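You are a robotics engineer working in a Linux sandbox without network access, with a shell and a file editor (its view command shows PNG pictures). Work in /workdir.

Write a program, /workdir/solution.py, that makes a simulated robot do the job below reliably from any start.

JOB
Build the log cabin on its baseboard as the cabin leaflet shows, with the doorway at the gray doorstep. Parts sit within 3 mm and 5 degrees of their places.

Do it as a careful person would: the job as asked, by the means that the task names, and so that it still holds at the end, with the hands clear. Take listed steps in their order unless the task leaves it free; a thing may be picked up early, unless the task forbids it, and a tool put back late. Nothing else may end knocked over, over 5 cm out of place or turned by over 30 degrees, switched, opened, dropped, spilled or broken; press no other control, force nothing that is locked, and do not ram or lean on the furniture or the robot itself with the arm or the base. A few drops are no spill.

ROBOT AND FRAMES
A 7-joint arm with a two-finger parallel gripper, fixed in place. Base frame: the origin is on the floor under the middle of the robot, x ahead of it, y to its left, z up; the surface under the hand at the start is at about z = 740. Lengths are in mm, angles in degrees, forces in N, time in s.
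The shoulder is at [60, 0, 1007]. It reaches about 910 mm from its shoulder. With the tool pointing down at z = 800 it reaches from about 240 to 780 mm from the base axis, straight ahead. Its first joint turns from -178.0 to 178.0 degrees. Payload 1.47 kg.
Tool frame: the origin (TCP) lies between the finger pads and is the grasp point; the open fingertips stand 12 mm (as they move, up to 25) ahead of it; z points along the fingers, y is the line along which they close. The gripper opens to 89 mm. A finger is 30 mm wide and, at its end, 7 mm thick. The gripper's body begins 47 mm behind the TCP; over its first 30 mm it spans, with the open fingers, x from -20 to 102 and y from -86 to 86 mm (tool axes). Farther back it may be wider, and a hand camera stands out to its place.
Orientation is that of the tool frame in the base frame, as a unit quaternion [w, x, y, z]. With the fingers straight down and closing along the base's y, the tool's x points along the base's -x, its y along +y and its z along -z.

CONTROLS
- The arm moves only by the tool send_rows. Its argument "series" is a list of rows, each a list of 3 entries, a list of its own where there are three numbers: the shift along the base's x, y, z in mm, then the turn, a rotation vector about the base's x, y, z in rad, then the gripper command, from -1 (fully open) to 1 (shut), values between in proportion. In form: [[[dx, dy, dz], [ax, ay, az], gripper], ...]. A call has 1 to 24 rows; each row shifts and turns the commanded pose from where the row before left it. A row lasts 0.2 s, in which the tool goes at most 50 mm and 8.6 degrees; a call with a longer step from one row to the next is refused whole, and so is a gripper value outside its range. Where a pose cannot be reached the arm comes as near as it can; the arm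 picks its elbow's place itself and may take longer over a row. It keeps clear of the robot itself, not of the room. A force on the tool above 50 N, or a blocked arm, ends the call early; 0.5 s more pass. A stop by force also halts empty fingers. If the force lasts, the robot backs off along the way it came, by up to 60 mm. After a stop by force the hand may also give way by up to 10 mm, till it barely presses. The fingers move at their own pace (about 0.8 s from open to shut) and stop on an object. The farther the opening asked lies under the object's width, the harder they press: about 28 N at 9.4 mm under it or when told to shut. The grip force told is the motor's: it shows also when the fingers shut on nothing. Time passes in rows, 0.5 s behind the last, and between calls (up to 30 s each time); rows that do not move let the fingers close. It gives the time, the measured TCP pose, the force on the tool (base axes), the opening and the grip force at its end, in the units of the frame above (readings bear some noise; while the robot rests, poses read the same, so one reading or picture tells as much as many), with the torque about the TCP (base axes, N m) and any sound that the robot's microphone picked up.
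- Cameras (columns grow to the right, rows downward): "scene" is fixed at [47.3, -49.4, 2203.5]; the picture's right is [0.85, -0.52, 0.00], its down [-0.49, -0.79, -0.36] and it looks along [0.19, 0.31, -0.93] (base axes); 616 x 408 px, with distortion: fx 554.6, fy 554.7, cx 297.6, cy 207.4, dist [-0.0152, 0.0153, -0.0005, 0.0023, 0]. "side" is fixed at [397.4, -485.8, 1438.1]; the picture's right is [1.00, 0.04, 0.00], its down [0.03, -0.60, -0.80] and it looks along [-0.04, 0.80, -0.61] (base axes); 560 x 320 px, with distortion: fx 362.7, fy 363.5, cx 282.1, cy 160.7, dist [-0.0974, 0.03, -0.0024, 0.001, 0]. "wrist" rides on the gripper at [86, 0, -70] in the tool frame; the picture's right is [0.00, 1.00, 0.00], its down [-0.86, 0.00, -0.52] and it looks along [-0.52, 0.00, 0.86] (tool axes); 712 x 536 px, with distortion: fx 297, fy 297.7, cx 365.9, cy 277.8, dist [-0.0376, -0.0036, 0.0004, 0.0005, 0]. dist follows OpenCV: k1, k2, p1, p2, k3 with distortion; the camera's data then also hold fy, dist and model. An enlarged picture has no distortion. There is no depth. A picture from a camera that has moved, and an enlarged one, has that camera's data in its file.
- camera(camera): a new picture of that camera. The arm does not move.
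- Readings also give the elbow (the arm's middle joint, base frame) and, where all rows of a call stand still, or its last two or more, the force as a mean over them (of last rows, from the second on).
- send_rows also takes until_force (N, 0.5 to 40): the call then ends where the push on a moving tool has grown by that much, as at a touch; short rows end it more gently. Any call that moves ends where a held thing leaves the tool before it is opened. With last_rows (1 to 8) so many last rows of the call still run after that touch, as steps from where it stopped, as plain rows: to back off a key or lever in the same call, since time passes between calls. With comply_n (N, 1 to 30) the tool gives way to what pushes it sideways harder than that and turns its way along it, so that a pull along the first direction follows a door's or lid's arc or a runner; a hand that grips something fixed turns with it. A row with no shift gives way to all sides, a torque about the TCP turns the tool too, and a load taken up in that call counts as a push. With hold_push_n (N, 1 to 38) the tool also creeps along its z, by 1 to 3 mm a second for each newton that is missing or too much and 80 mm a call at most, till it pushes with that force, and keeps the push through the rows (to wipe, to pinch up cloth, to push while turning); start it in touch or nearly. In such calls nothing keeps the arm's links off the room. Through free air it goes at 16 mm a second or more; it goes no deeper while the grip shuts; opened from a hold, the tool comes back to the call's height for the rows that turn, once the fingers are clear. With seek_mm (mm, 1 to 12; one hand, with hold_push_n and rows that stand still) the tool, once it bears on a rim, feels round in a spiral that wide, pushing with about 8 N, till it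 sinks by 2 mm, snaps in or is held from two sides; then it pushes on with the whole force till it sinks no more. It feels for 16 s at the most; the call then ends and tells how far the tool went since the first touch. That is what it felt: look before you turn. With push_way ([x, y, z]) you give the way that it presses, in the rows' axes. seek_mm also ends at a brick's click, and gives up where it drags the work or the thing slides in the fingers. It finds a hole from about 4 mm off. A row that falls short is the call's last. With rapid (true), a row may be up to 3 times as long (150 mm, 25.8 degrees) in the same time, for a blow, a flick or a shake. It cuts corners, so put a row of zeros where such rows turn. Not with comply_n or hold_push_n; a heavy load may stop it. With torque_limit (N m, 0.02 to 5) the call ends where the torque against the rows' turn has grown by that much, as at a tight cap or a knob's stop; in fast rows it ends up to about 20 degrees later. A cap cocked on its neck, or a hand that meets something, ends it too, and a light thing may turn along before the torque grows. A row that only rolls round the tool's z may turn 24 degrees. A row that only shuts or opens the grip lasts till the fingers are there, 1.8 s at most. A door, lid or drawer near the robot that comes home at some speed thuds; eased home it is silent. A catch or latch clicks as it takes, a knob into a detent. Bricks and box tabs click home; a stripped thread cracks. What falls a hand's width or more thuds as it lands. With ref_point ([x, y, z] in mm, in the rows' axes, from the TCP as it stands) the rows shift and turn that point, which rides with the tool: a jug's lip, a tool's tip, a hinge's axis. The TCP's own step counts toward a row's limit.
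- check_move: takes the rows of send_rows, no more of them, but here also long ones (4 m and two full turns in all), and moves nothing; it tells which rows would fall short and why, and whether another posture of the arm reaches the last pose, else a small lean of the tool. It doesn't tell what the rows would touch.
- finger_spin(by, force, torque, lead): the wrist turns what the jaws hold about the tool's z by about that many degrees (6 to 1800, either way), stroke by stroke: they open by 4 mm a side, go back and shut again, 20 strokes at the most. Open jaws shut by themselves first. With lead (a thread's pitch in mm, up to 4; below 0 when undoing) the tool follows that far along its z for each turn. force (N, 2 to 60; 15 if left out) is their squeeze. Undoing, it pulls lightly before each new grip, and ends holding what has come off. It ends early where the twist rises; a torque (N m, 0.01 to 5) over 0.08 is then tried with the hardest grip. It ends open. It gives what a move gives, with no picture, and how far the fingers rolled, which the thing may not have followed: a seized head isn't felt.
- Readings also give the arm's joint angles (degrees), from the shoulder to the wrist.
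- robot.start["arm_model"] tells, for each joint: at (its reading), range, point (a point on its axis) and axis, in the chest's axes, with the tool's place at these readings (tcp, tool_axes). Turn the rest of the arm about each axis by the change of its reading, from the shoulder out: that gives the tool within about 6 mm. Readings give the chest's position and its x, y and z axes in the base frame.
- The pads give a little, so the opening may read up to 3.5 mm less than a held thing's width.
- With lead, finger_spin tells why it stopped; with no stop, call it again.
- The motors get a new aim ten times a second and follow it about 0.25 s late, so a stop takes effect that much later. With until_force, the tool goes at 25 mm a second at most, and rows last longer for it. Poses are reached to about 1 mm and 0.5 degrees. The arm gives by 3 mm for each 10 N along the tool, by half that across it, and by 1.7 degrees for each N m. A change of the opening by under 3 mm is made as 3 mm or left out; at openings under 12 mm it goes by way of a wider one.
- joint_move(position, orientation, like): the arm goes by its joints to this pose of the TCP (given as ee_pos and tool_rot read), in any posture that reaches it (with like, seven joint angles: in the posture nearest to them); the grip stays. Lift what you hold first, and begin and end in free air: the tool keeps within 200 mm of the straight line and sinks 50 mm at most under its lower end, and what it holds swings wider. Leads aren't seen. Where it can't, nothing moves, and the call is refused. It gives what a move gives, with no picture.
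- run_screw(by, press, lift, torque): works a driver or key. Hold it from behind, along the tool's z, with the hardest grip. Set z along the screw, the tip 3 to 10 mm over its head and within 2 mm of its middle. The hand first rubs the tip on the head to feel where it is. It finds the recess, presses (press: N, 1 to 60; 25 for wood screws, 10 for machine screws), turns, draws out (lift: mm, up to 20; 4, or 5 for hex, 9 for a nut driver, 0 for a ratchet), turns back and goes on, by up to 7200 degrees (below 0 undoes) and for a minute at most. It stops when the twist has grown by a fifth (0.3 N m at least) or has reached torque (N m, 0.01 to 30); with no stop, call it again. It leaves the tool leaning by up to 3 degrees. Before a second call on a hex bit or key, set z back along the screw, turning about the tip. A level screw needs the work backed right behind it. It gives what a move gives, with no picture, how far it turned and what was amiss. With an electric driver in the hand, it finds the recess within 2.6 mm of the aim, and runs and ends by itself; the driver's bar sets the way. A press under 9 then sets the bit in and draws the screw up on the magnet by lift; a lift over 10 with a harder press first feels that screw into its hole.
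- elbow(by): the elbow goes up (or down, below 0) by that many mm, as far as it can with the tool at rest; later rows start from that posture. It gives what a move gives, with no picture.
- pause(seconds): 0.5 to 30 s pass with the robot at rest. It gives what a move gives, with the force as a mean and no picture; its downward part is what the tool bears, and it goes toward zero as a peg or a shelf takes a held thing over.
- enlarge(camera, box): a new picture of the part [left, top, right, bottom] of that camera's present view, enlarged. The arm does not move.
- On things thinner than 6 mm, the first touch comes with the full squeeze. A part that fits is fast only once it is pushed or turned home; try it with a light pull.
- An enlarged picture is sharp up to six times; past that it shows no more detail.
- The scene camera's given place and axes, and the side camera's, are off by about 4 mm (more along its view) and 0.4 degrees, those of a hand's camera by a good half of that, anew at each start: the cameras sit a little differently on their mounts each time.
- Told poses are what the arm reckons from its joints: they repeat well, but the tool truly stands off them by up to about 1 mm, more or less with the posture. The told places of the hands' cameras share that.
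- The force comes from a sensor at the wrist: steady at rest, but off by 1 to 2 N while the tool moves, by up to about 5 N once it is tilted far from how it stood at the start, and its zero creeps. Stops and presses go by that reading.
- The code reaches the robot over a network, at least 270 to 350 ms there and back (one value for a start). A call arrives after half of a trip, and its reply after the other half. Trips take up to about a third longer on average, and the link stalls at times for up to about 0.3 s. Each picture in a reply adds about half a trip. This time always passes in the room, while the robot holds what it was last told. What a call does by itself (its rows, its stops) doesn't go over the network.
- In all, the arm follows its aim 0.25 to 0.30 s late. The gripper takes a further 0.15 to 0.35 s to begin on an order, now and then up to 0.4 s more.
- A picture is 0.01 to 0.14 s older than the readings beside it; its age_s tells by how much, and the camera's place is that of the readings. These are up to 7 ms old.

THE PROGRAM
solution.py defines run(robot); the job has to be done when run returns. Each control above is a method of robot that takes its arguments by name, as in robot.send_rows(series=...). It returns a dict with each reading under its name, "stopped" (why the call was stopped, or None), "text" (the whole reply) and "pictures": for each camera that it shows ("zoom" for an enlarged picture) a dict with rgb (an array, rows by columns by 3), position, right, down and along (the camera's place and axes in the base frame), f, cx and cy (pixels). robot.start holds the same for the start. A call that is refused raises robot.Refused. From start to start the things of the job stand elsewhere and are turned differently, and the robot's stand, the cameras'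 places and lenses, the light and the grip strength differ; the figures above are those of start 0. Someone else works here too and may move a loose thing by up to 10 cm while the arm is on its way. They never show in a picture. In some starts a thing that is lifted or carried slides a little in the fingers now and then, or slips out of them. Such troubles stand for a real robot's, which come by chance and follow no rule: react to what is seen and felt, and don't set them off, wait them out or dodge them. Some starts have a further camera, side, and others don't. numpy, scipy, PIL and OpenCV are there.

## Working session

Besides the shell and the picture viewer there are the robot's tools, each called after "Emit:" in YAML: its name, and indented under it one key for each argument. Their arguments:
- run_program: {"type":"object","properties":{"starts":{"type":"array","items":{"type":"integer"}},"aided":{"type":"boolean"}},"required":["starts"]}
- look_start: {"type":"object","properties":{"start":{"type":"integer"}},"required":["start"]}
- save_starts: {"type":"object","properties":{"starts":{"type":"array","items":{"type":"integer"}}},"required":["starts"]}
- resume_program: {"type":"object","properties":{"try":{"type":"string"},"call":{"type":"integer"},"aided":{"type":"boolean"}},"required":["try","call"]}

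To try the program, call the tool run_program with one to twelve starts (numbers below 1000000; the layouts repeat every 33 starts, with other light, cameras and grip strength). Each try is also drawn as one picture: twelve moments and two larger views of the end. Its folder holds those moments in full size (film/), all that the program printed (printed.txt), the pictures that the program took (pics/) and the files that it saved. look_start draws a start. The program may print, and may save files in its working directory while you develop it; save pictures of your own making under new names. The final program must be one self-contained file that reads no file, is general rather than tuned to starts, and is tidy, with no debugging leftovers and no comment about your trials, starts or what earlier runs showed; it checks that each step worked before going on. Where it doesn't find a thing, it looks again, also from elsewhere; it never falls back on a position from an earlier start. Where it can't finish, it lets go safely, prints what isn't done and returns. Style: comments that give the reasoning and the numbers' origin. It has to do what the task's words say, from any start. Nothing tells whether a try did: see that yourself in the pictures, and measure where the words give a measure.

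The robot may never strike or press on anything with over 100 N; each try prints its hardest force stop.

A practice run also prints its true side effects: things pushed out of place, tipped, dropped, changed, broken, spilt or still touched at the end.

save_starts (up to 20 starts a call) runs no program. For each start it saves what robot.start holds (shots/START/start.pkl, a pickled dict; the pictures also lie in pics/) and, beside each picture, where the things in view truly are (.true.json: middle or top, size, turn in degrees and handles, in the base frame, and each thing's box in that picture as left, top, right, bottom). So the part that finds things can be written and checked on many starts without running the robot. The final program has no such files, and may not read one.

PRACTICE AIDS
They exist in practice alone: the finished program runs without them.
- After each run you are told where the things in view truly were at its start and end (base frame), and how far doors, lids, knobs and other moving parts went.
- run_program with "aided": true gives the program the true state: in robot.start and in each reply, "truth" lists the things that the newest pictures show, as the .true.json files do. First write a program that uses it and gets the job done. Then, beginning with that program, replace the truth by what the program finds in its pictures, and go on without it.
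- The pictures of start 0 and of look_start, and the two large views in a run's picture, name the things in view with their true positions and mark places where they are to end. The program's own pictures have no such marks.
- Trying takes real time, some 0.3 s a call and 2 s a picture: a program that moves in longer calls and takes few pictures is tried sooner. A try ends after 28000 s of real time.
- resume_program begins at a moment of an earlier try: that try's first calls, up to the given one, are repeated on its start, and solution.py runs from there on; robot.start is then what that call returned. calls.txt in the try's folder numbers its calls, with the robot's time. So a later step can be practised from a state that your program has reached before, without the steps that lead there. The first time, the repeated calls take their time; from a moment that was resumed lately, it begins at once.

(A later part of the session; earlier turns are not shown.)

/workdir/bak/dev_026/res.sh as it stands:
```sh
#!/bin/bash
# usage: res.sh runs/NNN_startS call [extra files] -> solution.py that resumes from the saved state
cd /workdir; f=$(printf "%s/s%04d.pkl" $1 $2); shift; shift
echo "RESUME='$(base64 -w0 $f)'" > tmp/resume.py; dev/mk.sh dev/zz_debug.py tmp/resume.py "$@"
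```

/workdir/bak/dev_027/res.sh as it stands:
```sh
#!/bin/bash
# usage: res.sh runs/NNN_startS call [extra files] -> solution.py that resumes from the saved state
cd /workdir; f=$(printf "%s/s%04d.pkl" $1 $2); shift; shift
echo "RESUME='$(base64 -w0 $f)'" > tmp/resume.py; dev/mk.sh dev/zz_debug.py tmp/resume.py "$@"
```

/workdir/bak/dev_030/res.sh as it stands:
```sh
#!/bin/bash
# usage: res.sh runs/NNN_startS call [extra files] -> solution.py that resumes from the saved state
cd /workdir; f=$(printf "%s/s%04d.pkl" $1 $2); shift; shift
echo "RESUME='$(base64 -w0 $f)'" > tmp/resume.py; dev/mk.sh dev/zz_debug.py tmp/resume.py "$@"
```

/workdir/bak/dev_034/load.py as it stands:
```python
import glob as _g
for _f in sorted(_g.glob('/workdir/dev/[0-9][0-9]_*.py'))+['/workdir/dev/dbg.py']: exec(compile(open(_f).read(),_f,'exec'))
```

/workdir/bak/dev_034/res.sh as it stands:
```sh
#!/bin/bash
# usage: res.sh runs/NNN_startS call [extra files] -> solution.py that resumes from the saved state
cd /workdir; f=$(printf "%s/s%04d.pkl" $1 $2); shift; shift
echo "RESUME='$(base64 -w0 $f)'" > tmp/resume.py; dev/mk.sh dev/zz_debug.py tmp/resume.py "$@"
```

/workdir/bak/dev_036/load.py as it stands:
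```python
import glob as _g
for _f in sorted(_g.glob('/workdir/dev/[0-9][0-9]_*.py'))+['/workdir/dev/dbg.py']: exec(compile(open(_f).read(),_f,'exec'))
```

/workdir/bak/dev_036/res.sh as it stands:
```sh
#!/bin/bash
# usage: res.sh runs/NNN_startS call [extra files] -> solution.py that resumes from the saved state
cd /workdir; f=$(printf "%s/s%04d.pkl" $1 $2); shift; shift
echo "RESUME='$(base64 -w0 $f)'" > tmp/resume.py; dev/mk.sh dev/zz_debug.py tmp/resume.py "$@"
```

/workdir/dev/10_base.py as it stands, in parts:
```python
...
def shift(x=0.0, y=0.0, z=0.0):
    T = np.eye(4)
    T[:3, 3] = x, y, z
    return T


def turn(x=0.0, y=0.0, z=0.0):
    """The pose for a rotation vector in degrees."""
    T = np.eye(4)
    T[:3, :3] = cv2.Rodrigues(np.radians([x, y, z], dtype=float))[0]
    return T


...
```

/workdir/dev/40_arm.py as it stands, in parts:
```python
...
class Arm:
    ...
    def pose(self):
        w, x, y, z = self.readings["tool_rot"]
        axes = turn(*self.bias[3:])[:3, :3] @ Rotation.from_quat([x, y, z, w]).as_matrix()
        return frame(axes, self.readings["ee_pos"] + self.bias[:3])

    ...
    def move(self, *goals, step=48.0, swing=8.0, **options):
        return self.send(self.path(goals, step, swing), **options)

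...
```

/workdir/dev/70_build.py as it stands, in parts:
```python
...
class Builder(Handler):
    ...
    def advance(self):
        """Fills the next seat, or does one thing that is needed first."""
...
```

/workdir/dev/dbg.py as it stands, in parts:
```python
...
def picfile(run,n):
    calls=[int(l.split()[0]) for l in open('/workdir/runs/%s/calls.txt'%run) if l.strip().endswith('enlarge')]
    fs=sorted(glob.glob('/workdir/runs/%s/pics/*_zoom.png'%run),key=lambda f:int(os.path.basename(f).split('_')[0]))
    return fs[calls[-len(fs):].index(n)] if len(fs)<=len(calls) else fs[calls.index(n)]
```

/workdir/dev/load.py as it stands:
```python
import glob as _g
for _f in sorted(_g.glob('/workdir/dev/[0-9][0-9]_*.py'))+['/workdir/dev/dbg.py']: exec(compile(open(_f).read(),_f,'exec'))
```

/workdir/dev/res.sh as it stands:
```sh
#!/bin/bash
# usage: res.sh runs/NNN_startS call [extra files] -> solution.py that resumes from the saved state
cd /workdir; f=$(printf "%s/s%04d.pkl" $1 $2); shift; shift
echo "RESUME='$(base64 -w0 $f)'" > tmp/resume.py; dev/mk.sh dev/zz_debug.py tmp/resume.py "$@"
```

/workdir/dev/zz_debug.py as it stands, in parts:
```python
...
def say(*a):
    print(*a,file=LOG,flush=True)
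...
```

```bash
cd /workdir; cat runs/037_start19/log.txt | cut -c1-900
```

```text
443 fetch right end log of course 5
  SEND 444 9 [215.5 520.5 963.1  71.8  -2.8 -18.3] -> [-50.4 625.4 873.5 100.1  25.1  15.7] strain 0.00 
       [81.6, 13.9, -1.1, 101.8, -20.4, 65.6, 17.6] -> [79.5, 25.1, 20.4, 112.7, 12.6, 17.5, -15.2] elbow [73.2, 169.1, 1251.0] None 
  SEND 447 6 [-50.4 625.3 873.4 100.1  25.   15.7] -> [-118.4  672.5  907.   104.6    6.3  -11. ] strain 0.64 
       [79.5, 25.1, 20.5, 112.7, 12.7, 17.4, -15.2] -> [106.3, 50.0, 5.1, 54.5, -17.4, 74.2, 9.6] elbow [-17.0, 245.9, 1155.0] None 
449  examine end [-97.1 729.9 750. ] yaw 44.1 pitch 0.0 roll -0.0 m 0.65
  SEND 450 1 [-118.4  672.4  906.9  104.6    6.3  -11. ] -> [-118.4  672.4  906.9  104.6    6.3  -11. ] strain 0.64 
       [106.3, 49.9, 5.1, 54.6, -17.4, 74.1, 9.6] -> [106.3, 49.9, 5.1, 54.6, -17.4, 74.1, 9.6] elbow [-17.0, 245.8, 1155.9] None 
   ! 451 send_rows stopped in row 10: the arm was blocked (arm near the robot's body); the commanded pose is now the measured one [1.3, -0.3, -2.1]
  SEND 451 10 [-118.4  672.4  906.9  104.6    6.3  -11. ] -> [-115.5  712.1  826.3   44.1   13.9  -14.4] strain 0.63 
       [106.3, 49.9, 5.1, 54.6, -17.4, 74.1, 9.6] -> [107.1, 56.9, 3.0, 56.4, -23.0, 60.6, 69.5] elbow [-23.2, 260.9, 1123.1] stopped in row 10: the arm was blocked (arm near the robot's body); the commanded pose is now the measured one [-115.2  707.5  832.3   49.4   13.1  -14. ]
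clock: 802.7
ee_pos: [-115.2, 708.3, 832.3]
tool_rot: [-0.052, 0.896, 0.412, 0.158]
contact_force: [1.3, -0.3, -2.1]
ft_torque: [0.13, 0.1, 0.02]
opening: 26.4
grip_force: 0.1
joint angles: [107.1, 56.9, 3.0, 56.4, -23.0, 60.6, 69.5]
elbow: [-23.2, 260.9, 1123.1]
joints allow a turn about the tool's z of: [0.0, -250.0]
chest position: [0.0, -0.1, 1006.9]
chest axes: [[1.0, 0.0, 0.0], [0.0, 1.0, -0.0001], [0.0, 0.0001, 1.0]]
stops so far: 1
stopped in row 10: the arm was blocked (arm near the robot's body); the commanded pose is now the measured one
T stopped in row 10: the arm was blocked (arm near the robot's body); the commanded pose is now the measured one
END
```

View /workdir/runs/037_start19/film.png

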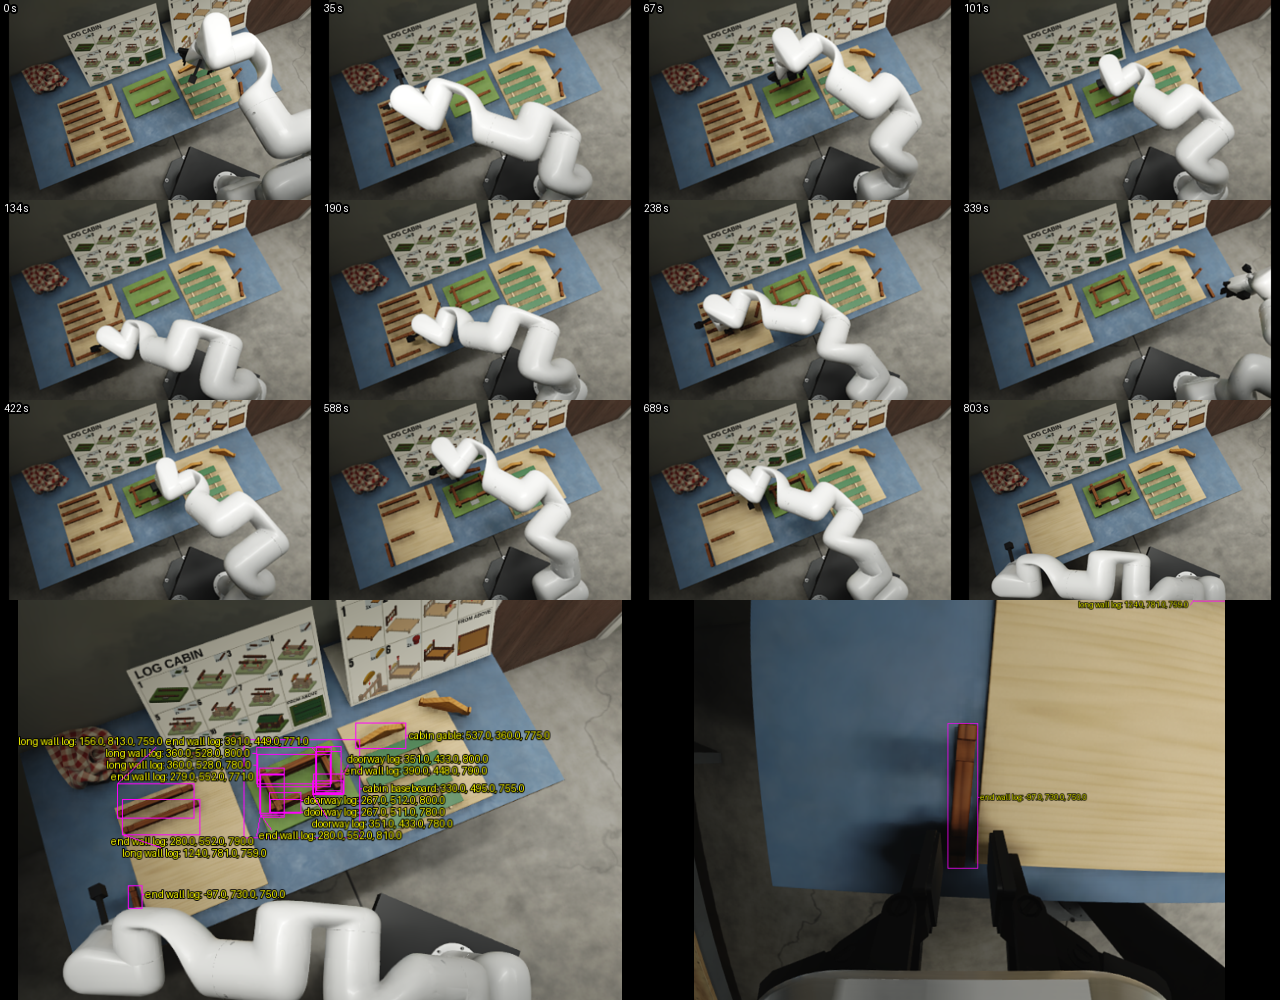

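```bash
cd /workdir; cat > tmp/t50.py <<'EOF'
def TEST(b):
    try: b.advance()
    except Trouble as t: say('T',t)
    a=b.arm; r=b.robot
    z=a.pose[:3,2]
    for name,rows in (('z+',[[[0,0,0],(z*0.02).tolist(),0.4]]*10),('z-',[[[0,0,0],(-z*0.02).tolist(),0.4]]*10),
        ('down',[[[0,0,-3],[0,0,0],0.4]]*10),('up',[[[0,0,3],[0,0,0],0.4]]*10),('x+',[[[3,0,0],[0,0,0],0.4]]*10),('x-',[[[-3,0,0],[0,0,0],0.4]]*10),('y+',[[[0,3,0],[0,0,0],0.4]]*10),('y-',[[[0,-3,0],[0,0,0],0.4]]*10)):
        say(name,r.check_move(series=rows)['text'][:600].replace('\n',' | '))
    for k in range(12):
        s=a.move(shift(z=3)@a.aim@turn(z=5)); say(k,s,a.readings['joint angles'],a.readings.get('elbow'),[l for l in a.readings['text'].split('\n') if 'allow' in l])
EOF
dev/res.sh runs/036_start19 443 tmp/t50.py
```

```text
(no output)
```

Emit:
resume_program:
  try: "036_start19"
  call: 443

```text
start 19: the program ran to its end; ended at 862 s after 51 calls; force stops 0; side effects: none; picture: runs/038_start19/film.png
truly, at the start (base frame, mm): cabin baseboard middle [330.0, 495.0, 755.0], turned -43.0 degrees; end wall log middle [-59.0, 646.0, 759.0], turned -45.0 degrees; end wall log middle [45.0, 542.0, 759.0], turned -45.0 degrees; doorway log middle [187.0, 612.0, 759.0], turned -168.0 degrees; doorway log middle [247.0, 693.0, 759.0], turned 45.0 degrees; long wall log middle [60.0, 718.0, 759.0], turned -45.0 degrees; end wall log middle [-97.0, 730.0, 750.0], turned 44.0 degrees; end wall log middle [76.0, 574.0, 759.0], turned -45.0 degrees; doorway log middle [526.0, 82.0, 759.0], turned 26.0 degrees; doorway log middle [601.0, 128.0, 756.0], turned 160.0 degrees; long wall log middle [92.0, 750.0, 759.0], turned -45.0 degrees; end wall log middle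 [5.0, 709.0, 759.0], turned -45.0 degrees; end wall log middle [108.0, 606.0, 759.0], turned -45.0 degrees; long wall log middle [124.0, 781.0, 759.0], turned -45.0 degrees; long wall log middle [156.0, 813.0, 759.0], turned -45.0 degrees; cabin gable middle [537.0, 360.0, 775.0], turned -44.0 degrees
truly, at the end (base frame, mm): cabin baseboard middle [330.0, 495.0, 755.0], turned -43.0 degrees; end wall log middle [390.0, 449.0, 790.0], turned -133.0 degrees; end wall log middle [279.0, 552.0, 771.0], turned -133.0 degrees; doorway log middle [267.0, 512.0, 800.0], turned -43.0 degrees; doorway log middle [351.0, 434.0, 800.0], turned 138.0 degrees; long wall log middle [360.0, 528.0, 780.0], turned 137.0 degrees; end wall log middle [391.0, 450.0, 810.0], turned 47.0 degrees; end wall log middle [391.0, 449.0, 771.0], turned -133.0 degrees; doorway log middle [267.0, 511.0, 780.0], turned -42.0 degrees; doorway log middle [351.0, 433.0, 780.0], turned 137.0 degrees; long wall log middle [360.0, 529.0, 800.0], turned 137.0 degrees; end wall log middle [279.0, 552.0, 810.0], turned -132.0 degrees; end wall log middle [279.0, 553.0, 790.0], turned -133.0 degrees; long wall log middle [124.0, 781.0, 759.0], turned -45.0 degrees; long wall log middle [156.0, 813.0, 759.0], turned -45.0 degrees; cabin gable middle [537.0, 360.0, 775.0], turned -44.0 degrees
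```

```bash
cd /workdir; cat runs/038_start19/log.txt | cut -c1-700; grep -B3 -A3 "near the robot" runs/034_start8/log.txt | cut -c1-300; grep -l "near the robot" runs/*/log.txt runs/*/printed.txt
```

```text
443 fetch right end log of course 5
449  examine end [-97.1 729.6 750. ] yaw 44.1 pitch 0.0 roll -0.0 m 0.67
458  pick end [-96.9 729.3 750. ] yaw 44.6 pitch 0.0 roll -0.0 m 0.73 hold [-2.  -0.  30.5] lean 20 open 26.4 -> 14.3
461  line_up dhold [-0.32, -0.13, 0.09, 0.03, 0.34, -0.13] m 0.71 dbase [-0.32, -0.35, 0.01] m 0.77
   h -0.8 True
474 == right end log of course 5 off 0.15 [ 0.3 -0.1  0.3  0.1  0.1 -0.1] m 0.75 t 842
z+ every row is in reach
z- every row is in reach
down every row is in reach
up every row is in reach
x+ every row is in reach
x- every row is in reach
y+ every row is in reach
y- every row is in reach
0 None [57.8, 2.3, 9.8, 118.2, -25.1, 58.0, 28.4] [86.0, 58.0, 1298.0] ["joints allow a turn about the tool's z of: [140.0, -200.0]"]
1 None [57.9, 2.3, 9.9, 117.5, -25.1, 58.7, 33.2] [85.9, 58.8, 1298.0] ["joints allow a turn about the tool's z of: [140.0, -200.0]"]
2 None [57.8, 2.0, 9.9, 117.5, -24.6, 58.8, 38.2] [85.1, 57.1, 1298.0] ["joints allow a turn about the tool's z of: [130.0, -210.0]"]
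3 None [57.8, 1.8, 10.0, 117.2, -24.6, 59.3, 42.5] [84.8, 55.9, 1298.1] ["joints allow a turn about the tool's z of: [130.0, -210.0]"]
4 None [57.7, 1.6, 9.9, 116.9, -24.2, 59.6, 47.5] [83.9, 55.9, 1298.0] ["joints allow a turn about the tool's z of: [120.0, -220.0]"]
5 None [57.7, 1.5, 10.0, 116.7, -24.1, 59.9, 52.3] [83.8, 54.8, 1298.9] ["joints allow a turn about the tool's z of: [120.0, -220.0]"]
6 None [57.7, 1.3, 10.1, 116.4, -24.1, 60.5, 56.9] [83.0, 53.9, 1299.0] ["joints allow a turn about the tool's z of: [110.0, -230.0]"]
7 None [57.6, 1.1, 10.1, 116.1, -23.8, 60.6, 61.5] [83.1, 53.1, 1299.0] ["joints allow a turn about the tool's z of: [110.0, -230.0]"]
8 None [57.7, 1.0, 10.2, 115.7, -23.8, 61.4, 66.4] [82.0, 52.9, 1299.0] ["joints allow a turn about the tool's z of: [100.0, -240.0]"]
9 None [57.6, 0.8, 10.2, 115.5, -23.6, 61.6, 71.3] [82.0, 52.0, 1299.1] ["joints allow a turn about the tool's z of: [100.0, -240.0]"]
10 None [57.5, 0.5, 10.3, 115.3, -23.4, 61.9, 76.0] [80.8, 51.1, 1299.8] ["joints allow a turn about the tool's z of: [90.0, -250.0]"]
11 None [57.5, 0.5, 10.4, 114.9, -23.5, 62.6, 80.9] [80.8, 51.1, 1299.8] ["joints allow a turn about the tool's z of: [90.0, -250.0]"]
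END
   short: from [ -91.1  484.9 1043.1   44.7   16.5  -14.8] [161.3, -2.4, -44.8, 110.3, -24.7, 64.8, 81.0] 
   to [ -97.7  506.  1080.   107.3    0.    -0. ] strain 0.00 
   at [ -91.   485.8 1045.4   47.9   16.1  -14.2] [161.0, -2.2, -44.9, 109.7, -23.5, 65.1, 76.8] [-0.1, 0.2, 0.3]
   ! 876 joint_move the arm was blocked (arm near the robot's body); the commanded pose is now the measured one [-0.1, 0.3, 0.6]
   unwind 876 [161.0, -2.2, -44.9, 109.7, -23.5, 65.1, 76.8] [158.0, -0.3, -44.8, 107.7, -22.0, 71.1, 62.9] clock: 1540.7
ee_pos: [-59.4, 479.1, 1040.1]
tool_rot: [-0.0
runs/034_start8/log.txt
runs/036_start19/log.txt
runs/037_start19/log.txt
runs/036_start19/printed.txt
```

```bash
cd /workdir; ls runs/036_start14/film runs/036_start14/*.png; cat tmp/m.py tmp/p.py; cat tmp/dr.py; ls runs/036_start14 | grep -v -E "^(o|s)[0-9]"; ls runs/036_start14/pics | tail -5
```

```text
runs/036_start14/film.png

runs/036_start14/film:
00_0s.png
01_44s.png
02_86s.png
03_141s.png
04_224s.png
05_315s.png
06_485s.png
07_630s.png
08_777s.png
09_957s.png
10_1121s.png
11_1352s.png
import sys,cv2,numpy as np
from PIL import Image
# m.py cols scale files...
cols=int(sys.argv[1]); sc=float(sys.argv[2]); fs=sys.argv[3:]
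ims=[cv2.resize(np.array(Image.open(f).convert('RGB')),None,fx=sc,fy=sc,interpolation=cv2.INTER_AREA if sc<1 else cv2.INTER_CUBIC) for f in fs]
w=max(i.shape[1] for i in ims);h=max(i.shape[0] for i in ims); rows=(len(ims)+cols-1)//cols
M=np.zeros((h*rows,w*cols,3),'u1')
for k,i in enumerate(ims):
    M[(k//cols)*h:(k//cols)*h+i.shape[0],(k%cols)*w:(k%cols)*w+i.shape[1]]=i
    cv2.putText(M,fs[k].split('/')[-1],((k%cols)*w+3,(k//cols)*h+14),0,.5,(255,255,0))
Image.fromarray(M).save('/workdir/tmp/a.png')
# p.py run cols scale call-numbers -> tmp/a.png
import sys,subprocess
exec(open('/workdir/dev/load.py').read())
subprocess.run(['python3','/workdir/tmp/m.py',sys.argv[2],sys.argv[3]]+[picfile(sys.argv[1],int(n)) for n in sys.argv[4:]])
# per run: measured offsets of the parts in the baseboard's axes (first look at each seat)
exec(open('/workdir/dev/load.py').read())
import sys,re
names={s.name:s for s in SEATS}
for run in sorted(sum([glob.glob('runs/'+a) for a in sys.argv[1:]],[])):
    D={}
    for l in open(run+'/log.txt'):
        m=re.match(r'\d+ == (.*) off \S+ \[(.*)\]',l)
        if m and m[1] not in D: D[m[1]]=names[m[1]].T[:3,:3]@np.array(m[2].split(),float)[:3]
    print(run[5:].ljust(12),'x',' '.join('%4.1f'%D[s.name][0] if s.name in D else '   -' for s in SEATS))
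    print(''.ljust(12),'y',' '.join('%4.1f'%D[s.name][1] if s.name in D else '   -' for s in SEATS))
print(''.ljust(14),' '.join((s.name[0]+s.kind[0]).rjust(4) for s in SEATS))
calls.txt
film
film.png
log.txt
pics
printed.txt
solution.py
844_zoom.png
847_zoom.json
847_zoom.png
850_zoom.json
850_zoom.png
```

```bash
cd /workdir; cat dev/20_shapes.py dev/30_vision.py
```

```text
# ---------------------------------------------------------------- the parts
# All sizes were measured in enlarged pictures of the parts. A part's x runs
# along it and its z points up when it stands as in the cabin.

LOG_W, LOG_H = 14.4, 19.5          # section of a log
LOG_ROUND = 3.4                    # radius of the section's corners
CHAMFER = 0.8                      # on the ends and on the notches' shoulders
NOTCH_W, NOTCH_D = 15.8, LOG_H / 4
BAY_X, BAY_Y = 76.0, 38.0          # the walls' middles on the baseboard
BASE_H = 21.2                      # the baseboard's thickness
GABLE_L, GABLE_W, GABLE_H = 134.0, 14.4, 51.2
EAVE_X, EAVE_Z = 58.3, 17.3        # the corner where a gable's slope meets its lip
SLOPE = 30.0
BOARD_H = 9.0                      # the two boards on which the parts are laid out
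RAIL_H, RAIL_X = 8.0, 65.0         # the two square rails under the slats, and where they cross them
SLAT_L, SLAT_W, SLAT_H = 200.0, 32.6, 6.0


class Shape:
    """A rigid thing made of convex pieces, each given as (paint, corners)."""

    def __init__(self, pieces):
        self.paints = [paint for paint, _ in pieces]
        self.corners = [np.array(c, float) for _, c in pieces]
        self.points = np.vstack(self.corners)
        self.low, self.high = self.points.min(0), self.points.max(0)
        hulls = [ConvexHull(c) for c in self.corners]
        self.planes = [np.unique(h.equations.round(5), axis=0) for h in hulls]
        # For keeping clear of it, pieces that lie in one row count as one solid.
        lanes = {}
        for paint, corners in zip(self.paints, self.corners):
            lanes.setdefault((paint, round(corners[:, 1].mean())), []).extend(corners)
        self.solids = [np.unique(ConvexHull(c).equations.round(5), axis=0) for c in lanes.values()]
        rows = [row for k, hull in enumerate(hulls) for row in self._edge_samples(k, hull)]
        self.at, self.tangent, self.side_a, self.side_b, self.span, self.piece = (
            np.array(column) for column in zip(*rows))

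    def contains(self, points):
        return np.any([(points @ planes[:, :3].T + planes[:, 3]).max(1) < 0
                       for planes in self.planes], axis=0)

    def core(self):
        """Points that fill the shape, one for each 8 cubic mm."""
        lines = [np.arange(a + 1 + (b - a) % 2 / 2, b, 2.0) for a, b in zip(self.low, self.high)]
        points = np.stack(np.meshgrid(*lines), -1).reshape(-1, 3)
        return points[self.contains(points)]

    @property
    def weight(self):
        """The middle of its weight."""
        return self.core.mean(0)

    def _edge_samples(self, k, hull, step=2.5):
        for face, (corners, neighbours) in enumerate(zip(hull.simplices, hull.neighbors)):
            for opposite, other in enumerate(neighbours):
                a, b = hull.equations[face, :3], hull.equations[other, :3]
                if other < face or a @ b > 0.9999:
                    continue
                p, q = hull.points[np.delete(corners, opposite)]
                length = np.linalg.norm(q - p)
                count = max(1, round(length / step))
                for point in p + np.outer((np.arange(count) + 0.5) / count, q - p):
                    # Where two pieces of one paint join, the picture shows no edge.
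                    if not any((planes[:, :3] @ point + planes[:, 3]).max() < 0.02
                               for j, planes in enumerate(self.planes)
                               if j != k and self.paints[j] == self.paints[k]):
                        yield point, (q - p) / length, a, b, length / count, k


def box(x0, x1, y0, y1, z0, z1):
    return list(itertools.product((x0, x1), (y0, y1), (z0, z1)))


def log_section(inset=0.0):
    arc = np.radians([0, 30, 60, 90])
    return [(sy * (LOG_W / 2 - LOG_ROUND + (LOG_ROUND - inset) * math.cos(a)),
             sz * (LOG_H / 2 - LOG_ROUND + (LOG_ROUND - inset) * math.sin(a)))
            for sy in (-1, 1) for sz in (-1, 1) for a in arc]


def log_pieces(length, notches, y=0.0, sill=False):
    """A log; a sill is a log's upper half."""
    floor = 0.0 if sill else -LOG_H
    cuts = [-length / 2] + [n + s * NOTCH_W / 2 for n in notches for s in (-1, 1)] + [length / 2]
    pieces = [[(x, y + sy, max(sz, floor))
               for x, inset in ((a, CHAMFER), (a + CHAMFER, 0), (b - CHAMFER, 0), (b, CHAMFER))
               for sy, sz in log_section(inset)] for a, b in zip(cuts[::2], cuts[1::2])]
    pieces += [box(n - NOTCH_W / 2 - CHAMFER, n + NOTCH_W / 2 + CHAMFER, y - LOG_W / 2, y + LOG_W / 2,
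                   max(-NOTCH_D, floor), NOTCH_D) for n in notches]
    return [("log", corners) for corners in pieces]


def gable_pieces():
    """The origin lies half a log's height over the foot, as for the logs."""
    inner, outer, end = BAY_Y - NOTCH_W / 2, BAY_Y + NOTCH_W / 2, GABLE_L / 2
    outlines = [[(-EAVE_X, NOTCH_D), (EAVE_X, NOTCH_D), (EAVE_X, EAVE_Z), (0, GABLE_H),
                 (-EAVE_X, EAVE_Z)], [(-inner, 0), (inner, 0), (inner, NOTCH_D), (-inner, NOTCH_D)]]
    for s in (-1, 1):
        lip = [(EAVE_X, 0), (end, 0), (end, 19.4), (61.3, 22.0), (EAVE_X, EAVE_Z)]
        foot = [(outer, 0), (EAVE_X, 0), (EAVE_X, NOTCH_D), (outer, NOTCH_D)]
        outlines += [[(s * x, z) for x, z in outline] for outline in (lip, foot)]
    return [("gable", [(x, s * GABLE_W / 2, z - LOG_H / 2) for x, z in outline for s in (-1, 1)])
            for outline in outlines]


SHAPES = {
    "long": Shape(log_pieces(190.0, (-BAY_X, BAY_X))),
    "end": Shape(log_pieces(114.0, (-BAY_Y, BAY_Y))),
    "door": Shape(log_pieces(75.0, (18.5,))),        # its notch is at the +x end
    "gable": Shape(gable_pieces()),
    "slat": Shape([("slat", box(-SLAT_L / 2, SLAT_L / 2, -SLAT_W / 2, SLAT_W / 2,
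                                -SLAT_H / 2, SLAT_H / 2))]),
    # The rails' stretch under one slat; the slats are laid out 57 mm apart.
    "rails": Shape([("board", box(-29, 29, y - RAIL_H / 2, y + RAIL_H / 2, 0, RAIL_H))
                    for y in (-RAIL_X, RAIL_X)]),
    "board": Shape([("board", box(-145, 145, -159.5, 159.5, 0, BOARD_H))]),
    # The baseboard's origin lies between its two sills; the doorstep is toward -y.
    "base": Shape([("base", box(-121.8, 121.8, -91.8, 75.6, -BASE_H, -1.5)
                    + box(-118.8, 118.8, -88.8, 72.6, -BASE_H, 0)),
                   ("step", box(-21.2, 21.2, -71.2, -48.8, 0, 5.7))]
                  + log_pieces(190.0, (-BAY_X, BAY_X), -BAY_Y, sill=True)
                  + log_pieces(190.0, (-BAY_X, BAY_X), BAY_Y, sill=True)),
}
NAMES = {"long": "long log", "end": "end log", "door": "doorway log", "gable": "gable",
         "slat": "roof slat"}


class Body:
    """A thing of some kind and its pose in the base frame."""

    def __init__(self, kind, T, shape=None):
        self.kind, self.shape, self.T = kind, shape or SHAPES[kind], T
        self.aloft = False         # in the hand it casts no shadow on its own outline
        self.match = 0.0           # share of its outline that the last fit found in the pictures
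        self.seat = None           # its place in the cabin, once it is built in
        self.drift = np.zeros(3)   # how far it was seen off that, in the baseboard's axes
        self.error = 0.0           # the same, as a share of the tolerance

    @property
    def T(self):
        return self._T

    @T.setter
    def T(self, T):
        self._T, self.points = T, carry(T, self.shape.points)
        self.low, self.high = self.points.min(0), self.points.max(0)

    @property
    def name(self):
        return NAMES[self.kind]

    @property
    def middle(self):
        return carry(self.T, (self.shape.low + self.shape.high) / 2)

    @property
    def size(self):
        return self.shape.high - self.shape.low

    @property
    def resting(self):
        """The quarter turns about x that bring the body's z nearest to upright."""
        return max((turn(x=angle) for angle in (0, 90, 180, 270)), key=lambda Q: (self.T @ Q)[2, 2])

    @property
    def upright(self):
        return abs(self.resting[2, 2]) > 0.5

    def near(self, other, gap):
        """A rough test: may the two be within that gap?"""
        spans = np.linalg.norm(self.size) + np.linalg.norm(other.size)
        return np.linalg.norm(self.middle - other.middle) < spans / 2 + gap

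    def overlap(self, other):
        """The volume that the two bodies would have to share."""
        return 8.0 * other.shape.contains(carry(inv(other.T) @ self.T, self.shape.core)).sum()

    def distance(self, points):
        """How far each point lies outside the body, at the least; below 0 inside."""
        local = carry(inv(self.T), points)
        found = np.maximum(local - self.shape.high, self.shape.low - local).max(-1)
        close = found < 25
        found[close] = np.min([(local[close] @ planes[:, :3].T + planes[:, 3]).max(-1, initial=-99)
                               for planes in self.shape.solids], axis=0)
        return found

    def hits(self, eye, targets, short=0.3):
        """For each target, the piece (or -1) that the sight line meets `short` mm before it."""
        back = inv(self.T)
        eye, targets = carry(back, eye), carry(back, targets)
        rays = targets - eye
        ends = 1 - short / np.linalg.norm(rays, axis=1)
        first, found = ends.copy(), np.full(len(targets), -1)
        with np.errstate(divide="ignore", invalid="ignore"):
            cuts = (np.array([self.shape.low, self.shape.high])[:, None] - eye) / rays
            near = np.flatnonzero(cuts.min(0).max(1) < np.minimum(cuts.max(0).min(1), ends))
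            for k, planes in enumerate(self.shape.planes if len(near) else ()):
                # The pieces are shrunk a little, or an edge would hide itself.
                gap = planes[:, :3] @ eye + planes[:, 3] + 0.08
                rate = rays[near] @ planes[:, :3].T
                cut = -gap / rate
                enter = np.where(rate < 0, cut, 0).max(1)
                leave = np.where(rate >= 0, cut, np.inf).min(1)
                met = (enter < leave) & (enter < first[near])
                first[near[met]], found[near[met]] = enter[met], k
        return found


# ---------------------------------------------------------------- pictures

# The hand's camera in the tool frame, as the robot's data give it.
EYE = frame(np.c_[[0, 1, 0], unit([-0.856, 0, -0.517]), unit([-0.517, 0, 0.856])],
            [85.8, 0.0, -70.7])
# Paints as ranges of (ln R/G, ln B/G), which shading hardly changes: from the
# lit to the shaded look, read off pictures that were balanced on the baseboard.
PAINTS = {
    "log": ((0.40, -0.45), (0.70, -0.65)),
    "gable": ((0.26, -0.72), (0.56, -0.88)),
    "slat": ((-0.30, -0.18), (-0.90, -0.62)),
    "base": ((-0.26, -0.57), (-0.36, -0.85)),
    "step": ((-0.03, -0.03), (0.0, 0.0)),
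    "board": ((0.06, -0.20), (0.13, -0.36)),
    "table": ((-0.20, 0.14), (-0.45, 0.32)),
}
TABLE_TINT = np.array([-0.25, 0.18])


def tint(rgb):
    """The 4 grey levels that are added keep the grain of dark pixels small."""
    logs = np.log(np.maximum(rgb, 0) + 4.0)
    return logs[..., [0, 2]] - logs[..., 1:2]


def likeness(paint, tints, spread=0.2):
    a, b = np.array(PAINTS[paint], np.float32)
    along = np.clip((tints - a) @ (b - a) / ((b - a) @ (b - a)), 0, 1)
    return np.exp(-((tints - a - along[..., None] * (b - a)) ** 2).sum(-1) / spread ** 2)


def colour_cast(views):
    """The table is the bluest thing in the room, which tells how a camera shifts all tints."""
    rgb = np.vstack([view.rgb[::3, ::3].reshape(-1, 3) for view in views])
    tints = tint(rgb[(rgb.max(1) > 60) & (rgb.max(1) < 250)])
    blue = tints[:, 1] - tints[:, 0]
    return np.median(tints[blue > np.percentile(blue, 99) - 0.15], axis=0) - TABLE_TINT


def tip_ahead(opening):
    """The fingertips' lead over the TCP: on 55 mm links they swing from 12 (open) to 25 mm."""
    return math.sqrt(55.0 ** 2 - (opening / 2 - 9.0) ** 2) - 30.0


class View:
    """A picture without distortion, and the camera that took it."""

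    def __init__(self, picture, opening=None, mount=np.eye(4), cast=np.zeros(2)):
        self.f, self.centre = picture["f"], np.array([picture["cx"], picture["cy"]])
        rgb = np.asarray(picture["rgb"], np.float32)
        self.known = np.ones(rgb.shape[:2], np.float32)
        if picture.get("dist") is not None:
            told = np.array([[self.f, 0, self.centre[0]], [0, picture["fy"], self.centre[1]],
                             [0, 0, 1]])
            ideal = told.copy()
            ideal[1, 1] = self.f
            rgb, self.known = (cv2.undistort(image, told, np.array(picture["dist"], float),
                                             None, ideal) for image in (rgb, self.known))
        self.rgb = cv2.GaussianBlur(rgb, (0, 0), 0.7)
        axes = Rotation.from_matrix(np.c_[picture["right"], picture["down"], picture["along"]])
        self.told = frame(axes.as_matrix(), picture["position"])
        self.T = self.told @ mount
        self.cast = cast
        self.opening = opening     # None for a fixed camera

    @property
    def eye(self):
        return self.T[:3, 3]

    @property
    def tool(self):
        return self.told @ inv(EYE)

    def project(self, points):
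        local = carry(inv(self.T), points)
        depth = local[..., 2].clip(1.0)
        return self.centre + self.f * local[..., :2] / depth[..., None], depth

    def sees(self, points, margin=4):
        """Which points lie in the picture and aren't behind the fingers."""
        pixels, depth = self.project(points)
        size = np.array(self.rgb.shape[1::-1])
        seen = (depth > 20) & ((pixels > margin) & (pixels < size - 1 - margin)).all(-1)
        if self.opening is not None:
            eye, local = carry(inv(self.tool), self.eye), carry(inv(self.tool), points)
            reach = np.minimum(1, (tip_ahead(self.opening) + 3 - eye[2])
                               / (local[..., 2] - eye[2]).clip(1e-3))
            seen &= eye[0] + reach * (local[..., 0] - eye[0]) > 20
        return seen

    def covered(self, bodies, spare=1.5, paints=tuple(PAINTS)):
        """A mask of the pixels that the bodies' pieces in those paints take up, with mm to spare."""
        mask = np.zeros(self.known.shape, np.uint8)
        for body in bodies:
            for paint, corners in zip(body.shape.paints, body.shape.corners):
                pixels, depth = self.project(carry(body.T, corners))
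                if paint in paints and depth.min() > 20:
                    outline = cv2.convexHull(pixels.round().astype(np.int32))
                    cv2.fillConvexPoly(mask, outline, 1)
                    cv2.polylines(mask, [outline], True, 1, 1 + int(2 * spare * self.f / depth.min()))
        return mask

    def sample(self, pixels, image=None):
        return cv2.remap(self.rgb if image is None else image, pixels.astype(np.float32), None,
                         cv2.INTER_LINEAR, borderMode=cv2.BORDER_REPLICATE)


class Edges:
    """A body's visible edge points in a view, each with the picture's edges across it."""

    def __init__(self, body, view, others, reach):
        shape, R = body.shape, body.T[:3, :3]
        at, a, b = carry(body.T, shape.at), shape.side_a @ R.T, shape.side_b @ R.T
        sight = unit(at - view.eye)
        swap = ((a - b) * sight).sum(1) > 0
        a, b = np.where(swap[:, None], b, a), np.where(swap[:, None], a, b)
        face_a, face_b = -(a * sight).sum(1), -(b * sight).sum(1)
        outline = (face_a > 0) & (face_b <= 0)
        # The light comes from above: a crease shows where its faces rise differently.
        crease = (face_b > 0.15) & ((a * b).sum(1) < 0.75) & (abs(a[:, 2] - b[:, 2]) > 0.4)
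        keep = np.flatnonzero((outline | crease) & view.sees(at))
        for other in others:
            keep = keep[other.hits(view.eye, at[keep]) < 0]
        self.view, self.at, self.span = view, at[keep], shape.span[keep]
        self.count = len(keep)
        if not self.count:
            return
        a, b, sight, outline, face_a = a[keep], b[keep], sight[keep], outline[keep], face_a[keep]
        tangent = shape.tangent[keep] @ R.T
        self.span = self.span * np.linalg.norm(np.cross(tangent, sight), axis=1)
        # `across` is square to the edge and to the sight line, and leads away from face a.
        self.across = unit(np.cross(tangent, sight))
        over_a = np.cross(tangent, a)
        over_a *= -np.sign((over_a * b).sum(1, keepdims=True))
        self.across *= -np.sign((self.across * over_a).sum(1, keepdims=True) + 1e-9)
        paints = np.array(shape.paints)[shape.piece[keep]]
        alike = ~outline
        for other in others:
            behind = other.hits(view.eye, self.at + self.across + 300 * sight)
            alike |= (behind >= 0) & (np.array(other.shape.paints)[behind] == paints)
        brighter = np.where(outline, 0, np.sign(a[:, 2] - b[:, 2]))
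        shaded = outline & (a[:, 2] < 0.1) & (face_a > 0.12)
        self._search(reach, paints, alike, brighter, shaded)
        self.sure = ~alike
        # The foot of a steep face runs into its own shadow, so it is a poor measure.
        self.worth = self.span * np.where(shaded, 1.0 if body.aloft else 0.15, 1.0)

    def _search(self, reach, paints, alike, brighter, shaded):
        view = self.view
        pixels, depth = view.project(self.at)
        self.grain = depth / view.f                              # mm for a pixel
        pitch = max(np.median(self.grain), 0.2)
        way = view.project(self.at + pitch * self.across)[0] - pixels
        n = int(reach / pitch) + 6
        steps = np.arange(-n, n + 1)
        line = pixels[:, None] + steps[None, :, None] * way[:, None]
        aside = way[:, None, ::-1] * [1.5, -1.5]
        rgb = sum(view.sample(line + k * aside) for k in (-1, 0, 1)) / 3
        rise = np.linalg.norm(rgb[:, 2:] - rgb[:, :-2], axis=2)
        before, peak, after = rise[:, 2:-4], rise[:, 3:-3], rise[:, 4:-2]
        self.offsets = pitch * (steps[4:-4] + np.clip(
            0.5 * (after - before) / np.maximum(2 * peak - before - after, 1e-3), -0.5, 0.5))
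        inner = (rgb[:, 1:-7] + rgb[:, 2:-6]) / 2
        outer = (rgb[:, 6:-2] + rgb[:, 7:-1]) / 2
        contrast = np.linalg.norm(np.log((inner + 15) / (outer + 15)), axis=2)
        step_down = (inner - outer).sum(2) > 0
        dark = np.clip((48 - inner.max(2)) / 22, 0, 1)
        like_in, like_out = np.zeros((2,) + peak.shape)
        for paint in set(paints):
            rows = paints == paint
            like_in[rows] = likeness(paint, tint(inner[rows]) - view.cast)
            like_out[rows] = likeness(paint, tint(outer[rows]) - view.cast)
        # An outline has the part's paint inside and another outside. A steep
        # face may be nearly black, and is darker than the ground behind it.
        trust = np.where(shaded[:, None], np.maximum(like_in, dark) * np.where(step_down, 0.2, 1),
                         np.maximum(like_in, 0.25 * dark)) * (1 - 0.9 * like_out)
        order = np.where(brighter[:, None] == 0, 0.3, 0.6 * (step_down == (brighter[:, None] > 0)))
        trust = np.where(alike[:, None], order * np.maximum(like_in, like_out), trust)
        self.weights = (trust * contrast ** 2 / (contrast ** 2 + 0.25 ** 2)
                        * ((peak > before) & (peak >= after) & (peak > 3)))

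    def pull(self, moved, width):
        """Mean offset and weight of the picture's edges near points that have `moved` across."""
        width = np.maximum(width, 0.7 * self.grain)[:, None]
        gaps = self.offsets - moved[:, None]
        near = self.weights * np.exp(-0.5 * (gaps / width) ** 2)
        total = near.sum(1)
        return (near * gaps).sum(1) / (total + 1e-9), total / (total + 0.15)


def fit(bodies, views, slack, others=(), reach=(6, 3, 1.5), about=None, mount_slack=None):
    """Moves the bodies as one until their edges lie on the pictures' edges.

    slack: how far (mm and degrees, in the frame `about`) they are expected to be off.
    With mount_slack the camera's seat on the hand is fitted too, and returned.
    Sets each body's match.
    """
    about = bodies[0].T.copy() if about is None else about
    starts, seats = [b.T for b in bodies], [v.T for v in views]
    everything = list(bodies) + [b for b in others if b not in bodies
                                 and any(b.near(own, 40) for own in bodies)]
    stiffness = np.r_[slack, np.full(6, 1e-6) if mount_slack is None else mount_slack] ** -2.0
    change = np.zeros(12)
    for limit in reach:
        seen = [(b, Edges(b, v, everything, limit)) for b in bodies for v in views]
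        seen = [(b, e) for b, e in seen if e.count]
        here = about @ untwist(change[:6])
        slopes = [np.c_[_slopes(e, here), -_slopes(e, e.view.T)] for _, e in seen]
        step = np.zeros(12)
        for width in limit * np.array([0.6, 0.45, 0.35, 0.25, 0.18, 0.18]):
            normal, side = np.diag(stiffness), -stiffness * (change + step)
            for (_, e), slope in zip(seen, slopes):
                gap, weight = e.pull(slope @ step, width)
                # Neighbouring points err alike: 8 mm of edge count as one measurement.
                weight = weight * e.worth / 8 / (0.15 ** 2 + (0.4 * e.grain) ** 2)
                normal, side = normal + (slope.T * weight) @ slope, side + slope.T @ (weight * gap)
            step += np.linalg.solve(normal, side)
        change += step
        for body, start in zip(bodies, starts):
            body.T = about @ untwist(change[:6]) @ inv(about) @ start
        for view, seat in zip(views, seats):
            view.T = seat @ untwist(change[6:])
    for body in bodies:
        found, total = 0.0, 15.0   # a scrap of outline proves little
        for (owner, e), slope in zip(seen, slopes):
            if owner is body:
                found += (e.pull(slope @ step, 0.4)[1] * e.span)[e.sure].sum()
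                total += e.span[e.sure].sum()
        body.match = found / total
    return untwist(change[6:])


def fit_along(body, views, slack, others, about):
    """Fits a part that may have slid far along itself, which its long edges wouldn't show."""
    start, tries = body.T, []
    for slide in (0, -7, 7, -14, 14, -21, 21, -28, 28):
        body.T = start @ shift(x=slide)
        fit([body], views, slack, others, (5, 2.5, 1.2), about)
        tries.append((body.match - 0.001 * abs(slide), body.T))
    body.match, body.T = max(tries, key=lambda pair: pair[0])


def _slopes(edges, T):
    """How far each point moves across its edge for 1 mm or 1 degree of a twist in frame T."""
    moment = np.radians(np.cross(edges.at - T[:3, 3], edges.across))
    return np.c_[edges.across @ T[:3, :3], moment @ T[:3, :3]]
```

```bash
cd /workdir; python3 - <<'EOF'
import glob,cv2,numpy as np
from PIL import Image
ims=[]
for r in sorted(glob.glob('runs/036_*')):
    f=sorted(glob.glob(r+'/pics/*_zoom.png'),key=lambda s:int(s.split('/')[-1].split('_')[0]))[-1]
    a=np.array(Image.open(f).convert('RGB')); a=(255*(a/255)**0.7).astype('u1')
    a=cv2.resize(a,(480,int(480*a.shape[0]/a.shape[1])),interpolation=cv2.INTER_AREA)
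    M=np.zeros((400,480,3),'u1'); M[:min(400,a.shape[0])]=a[:400]; cv2.putText(M,r[5:],(3,14),0,.5,(255,255,0)); ims.append(M)
Image.fromarray(np.vstack([np.hstack(ims[k:k+3]) for k in (0,3,6)])).save('tmp/a.png')
EOF
```

```text
(no output)
```

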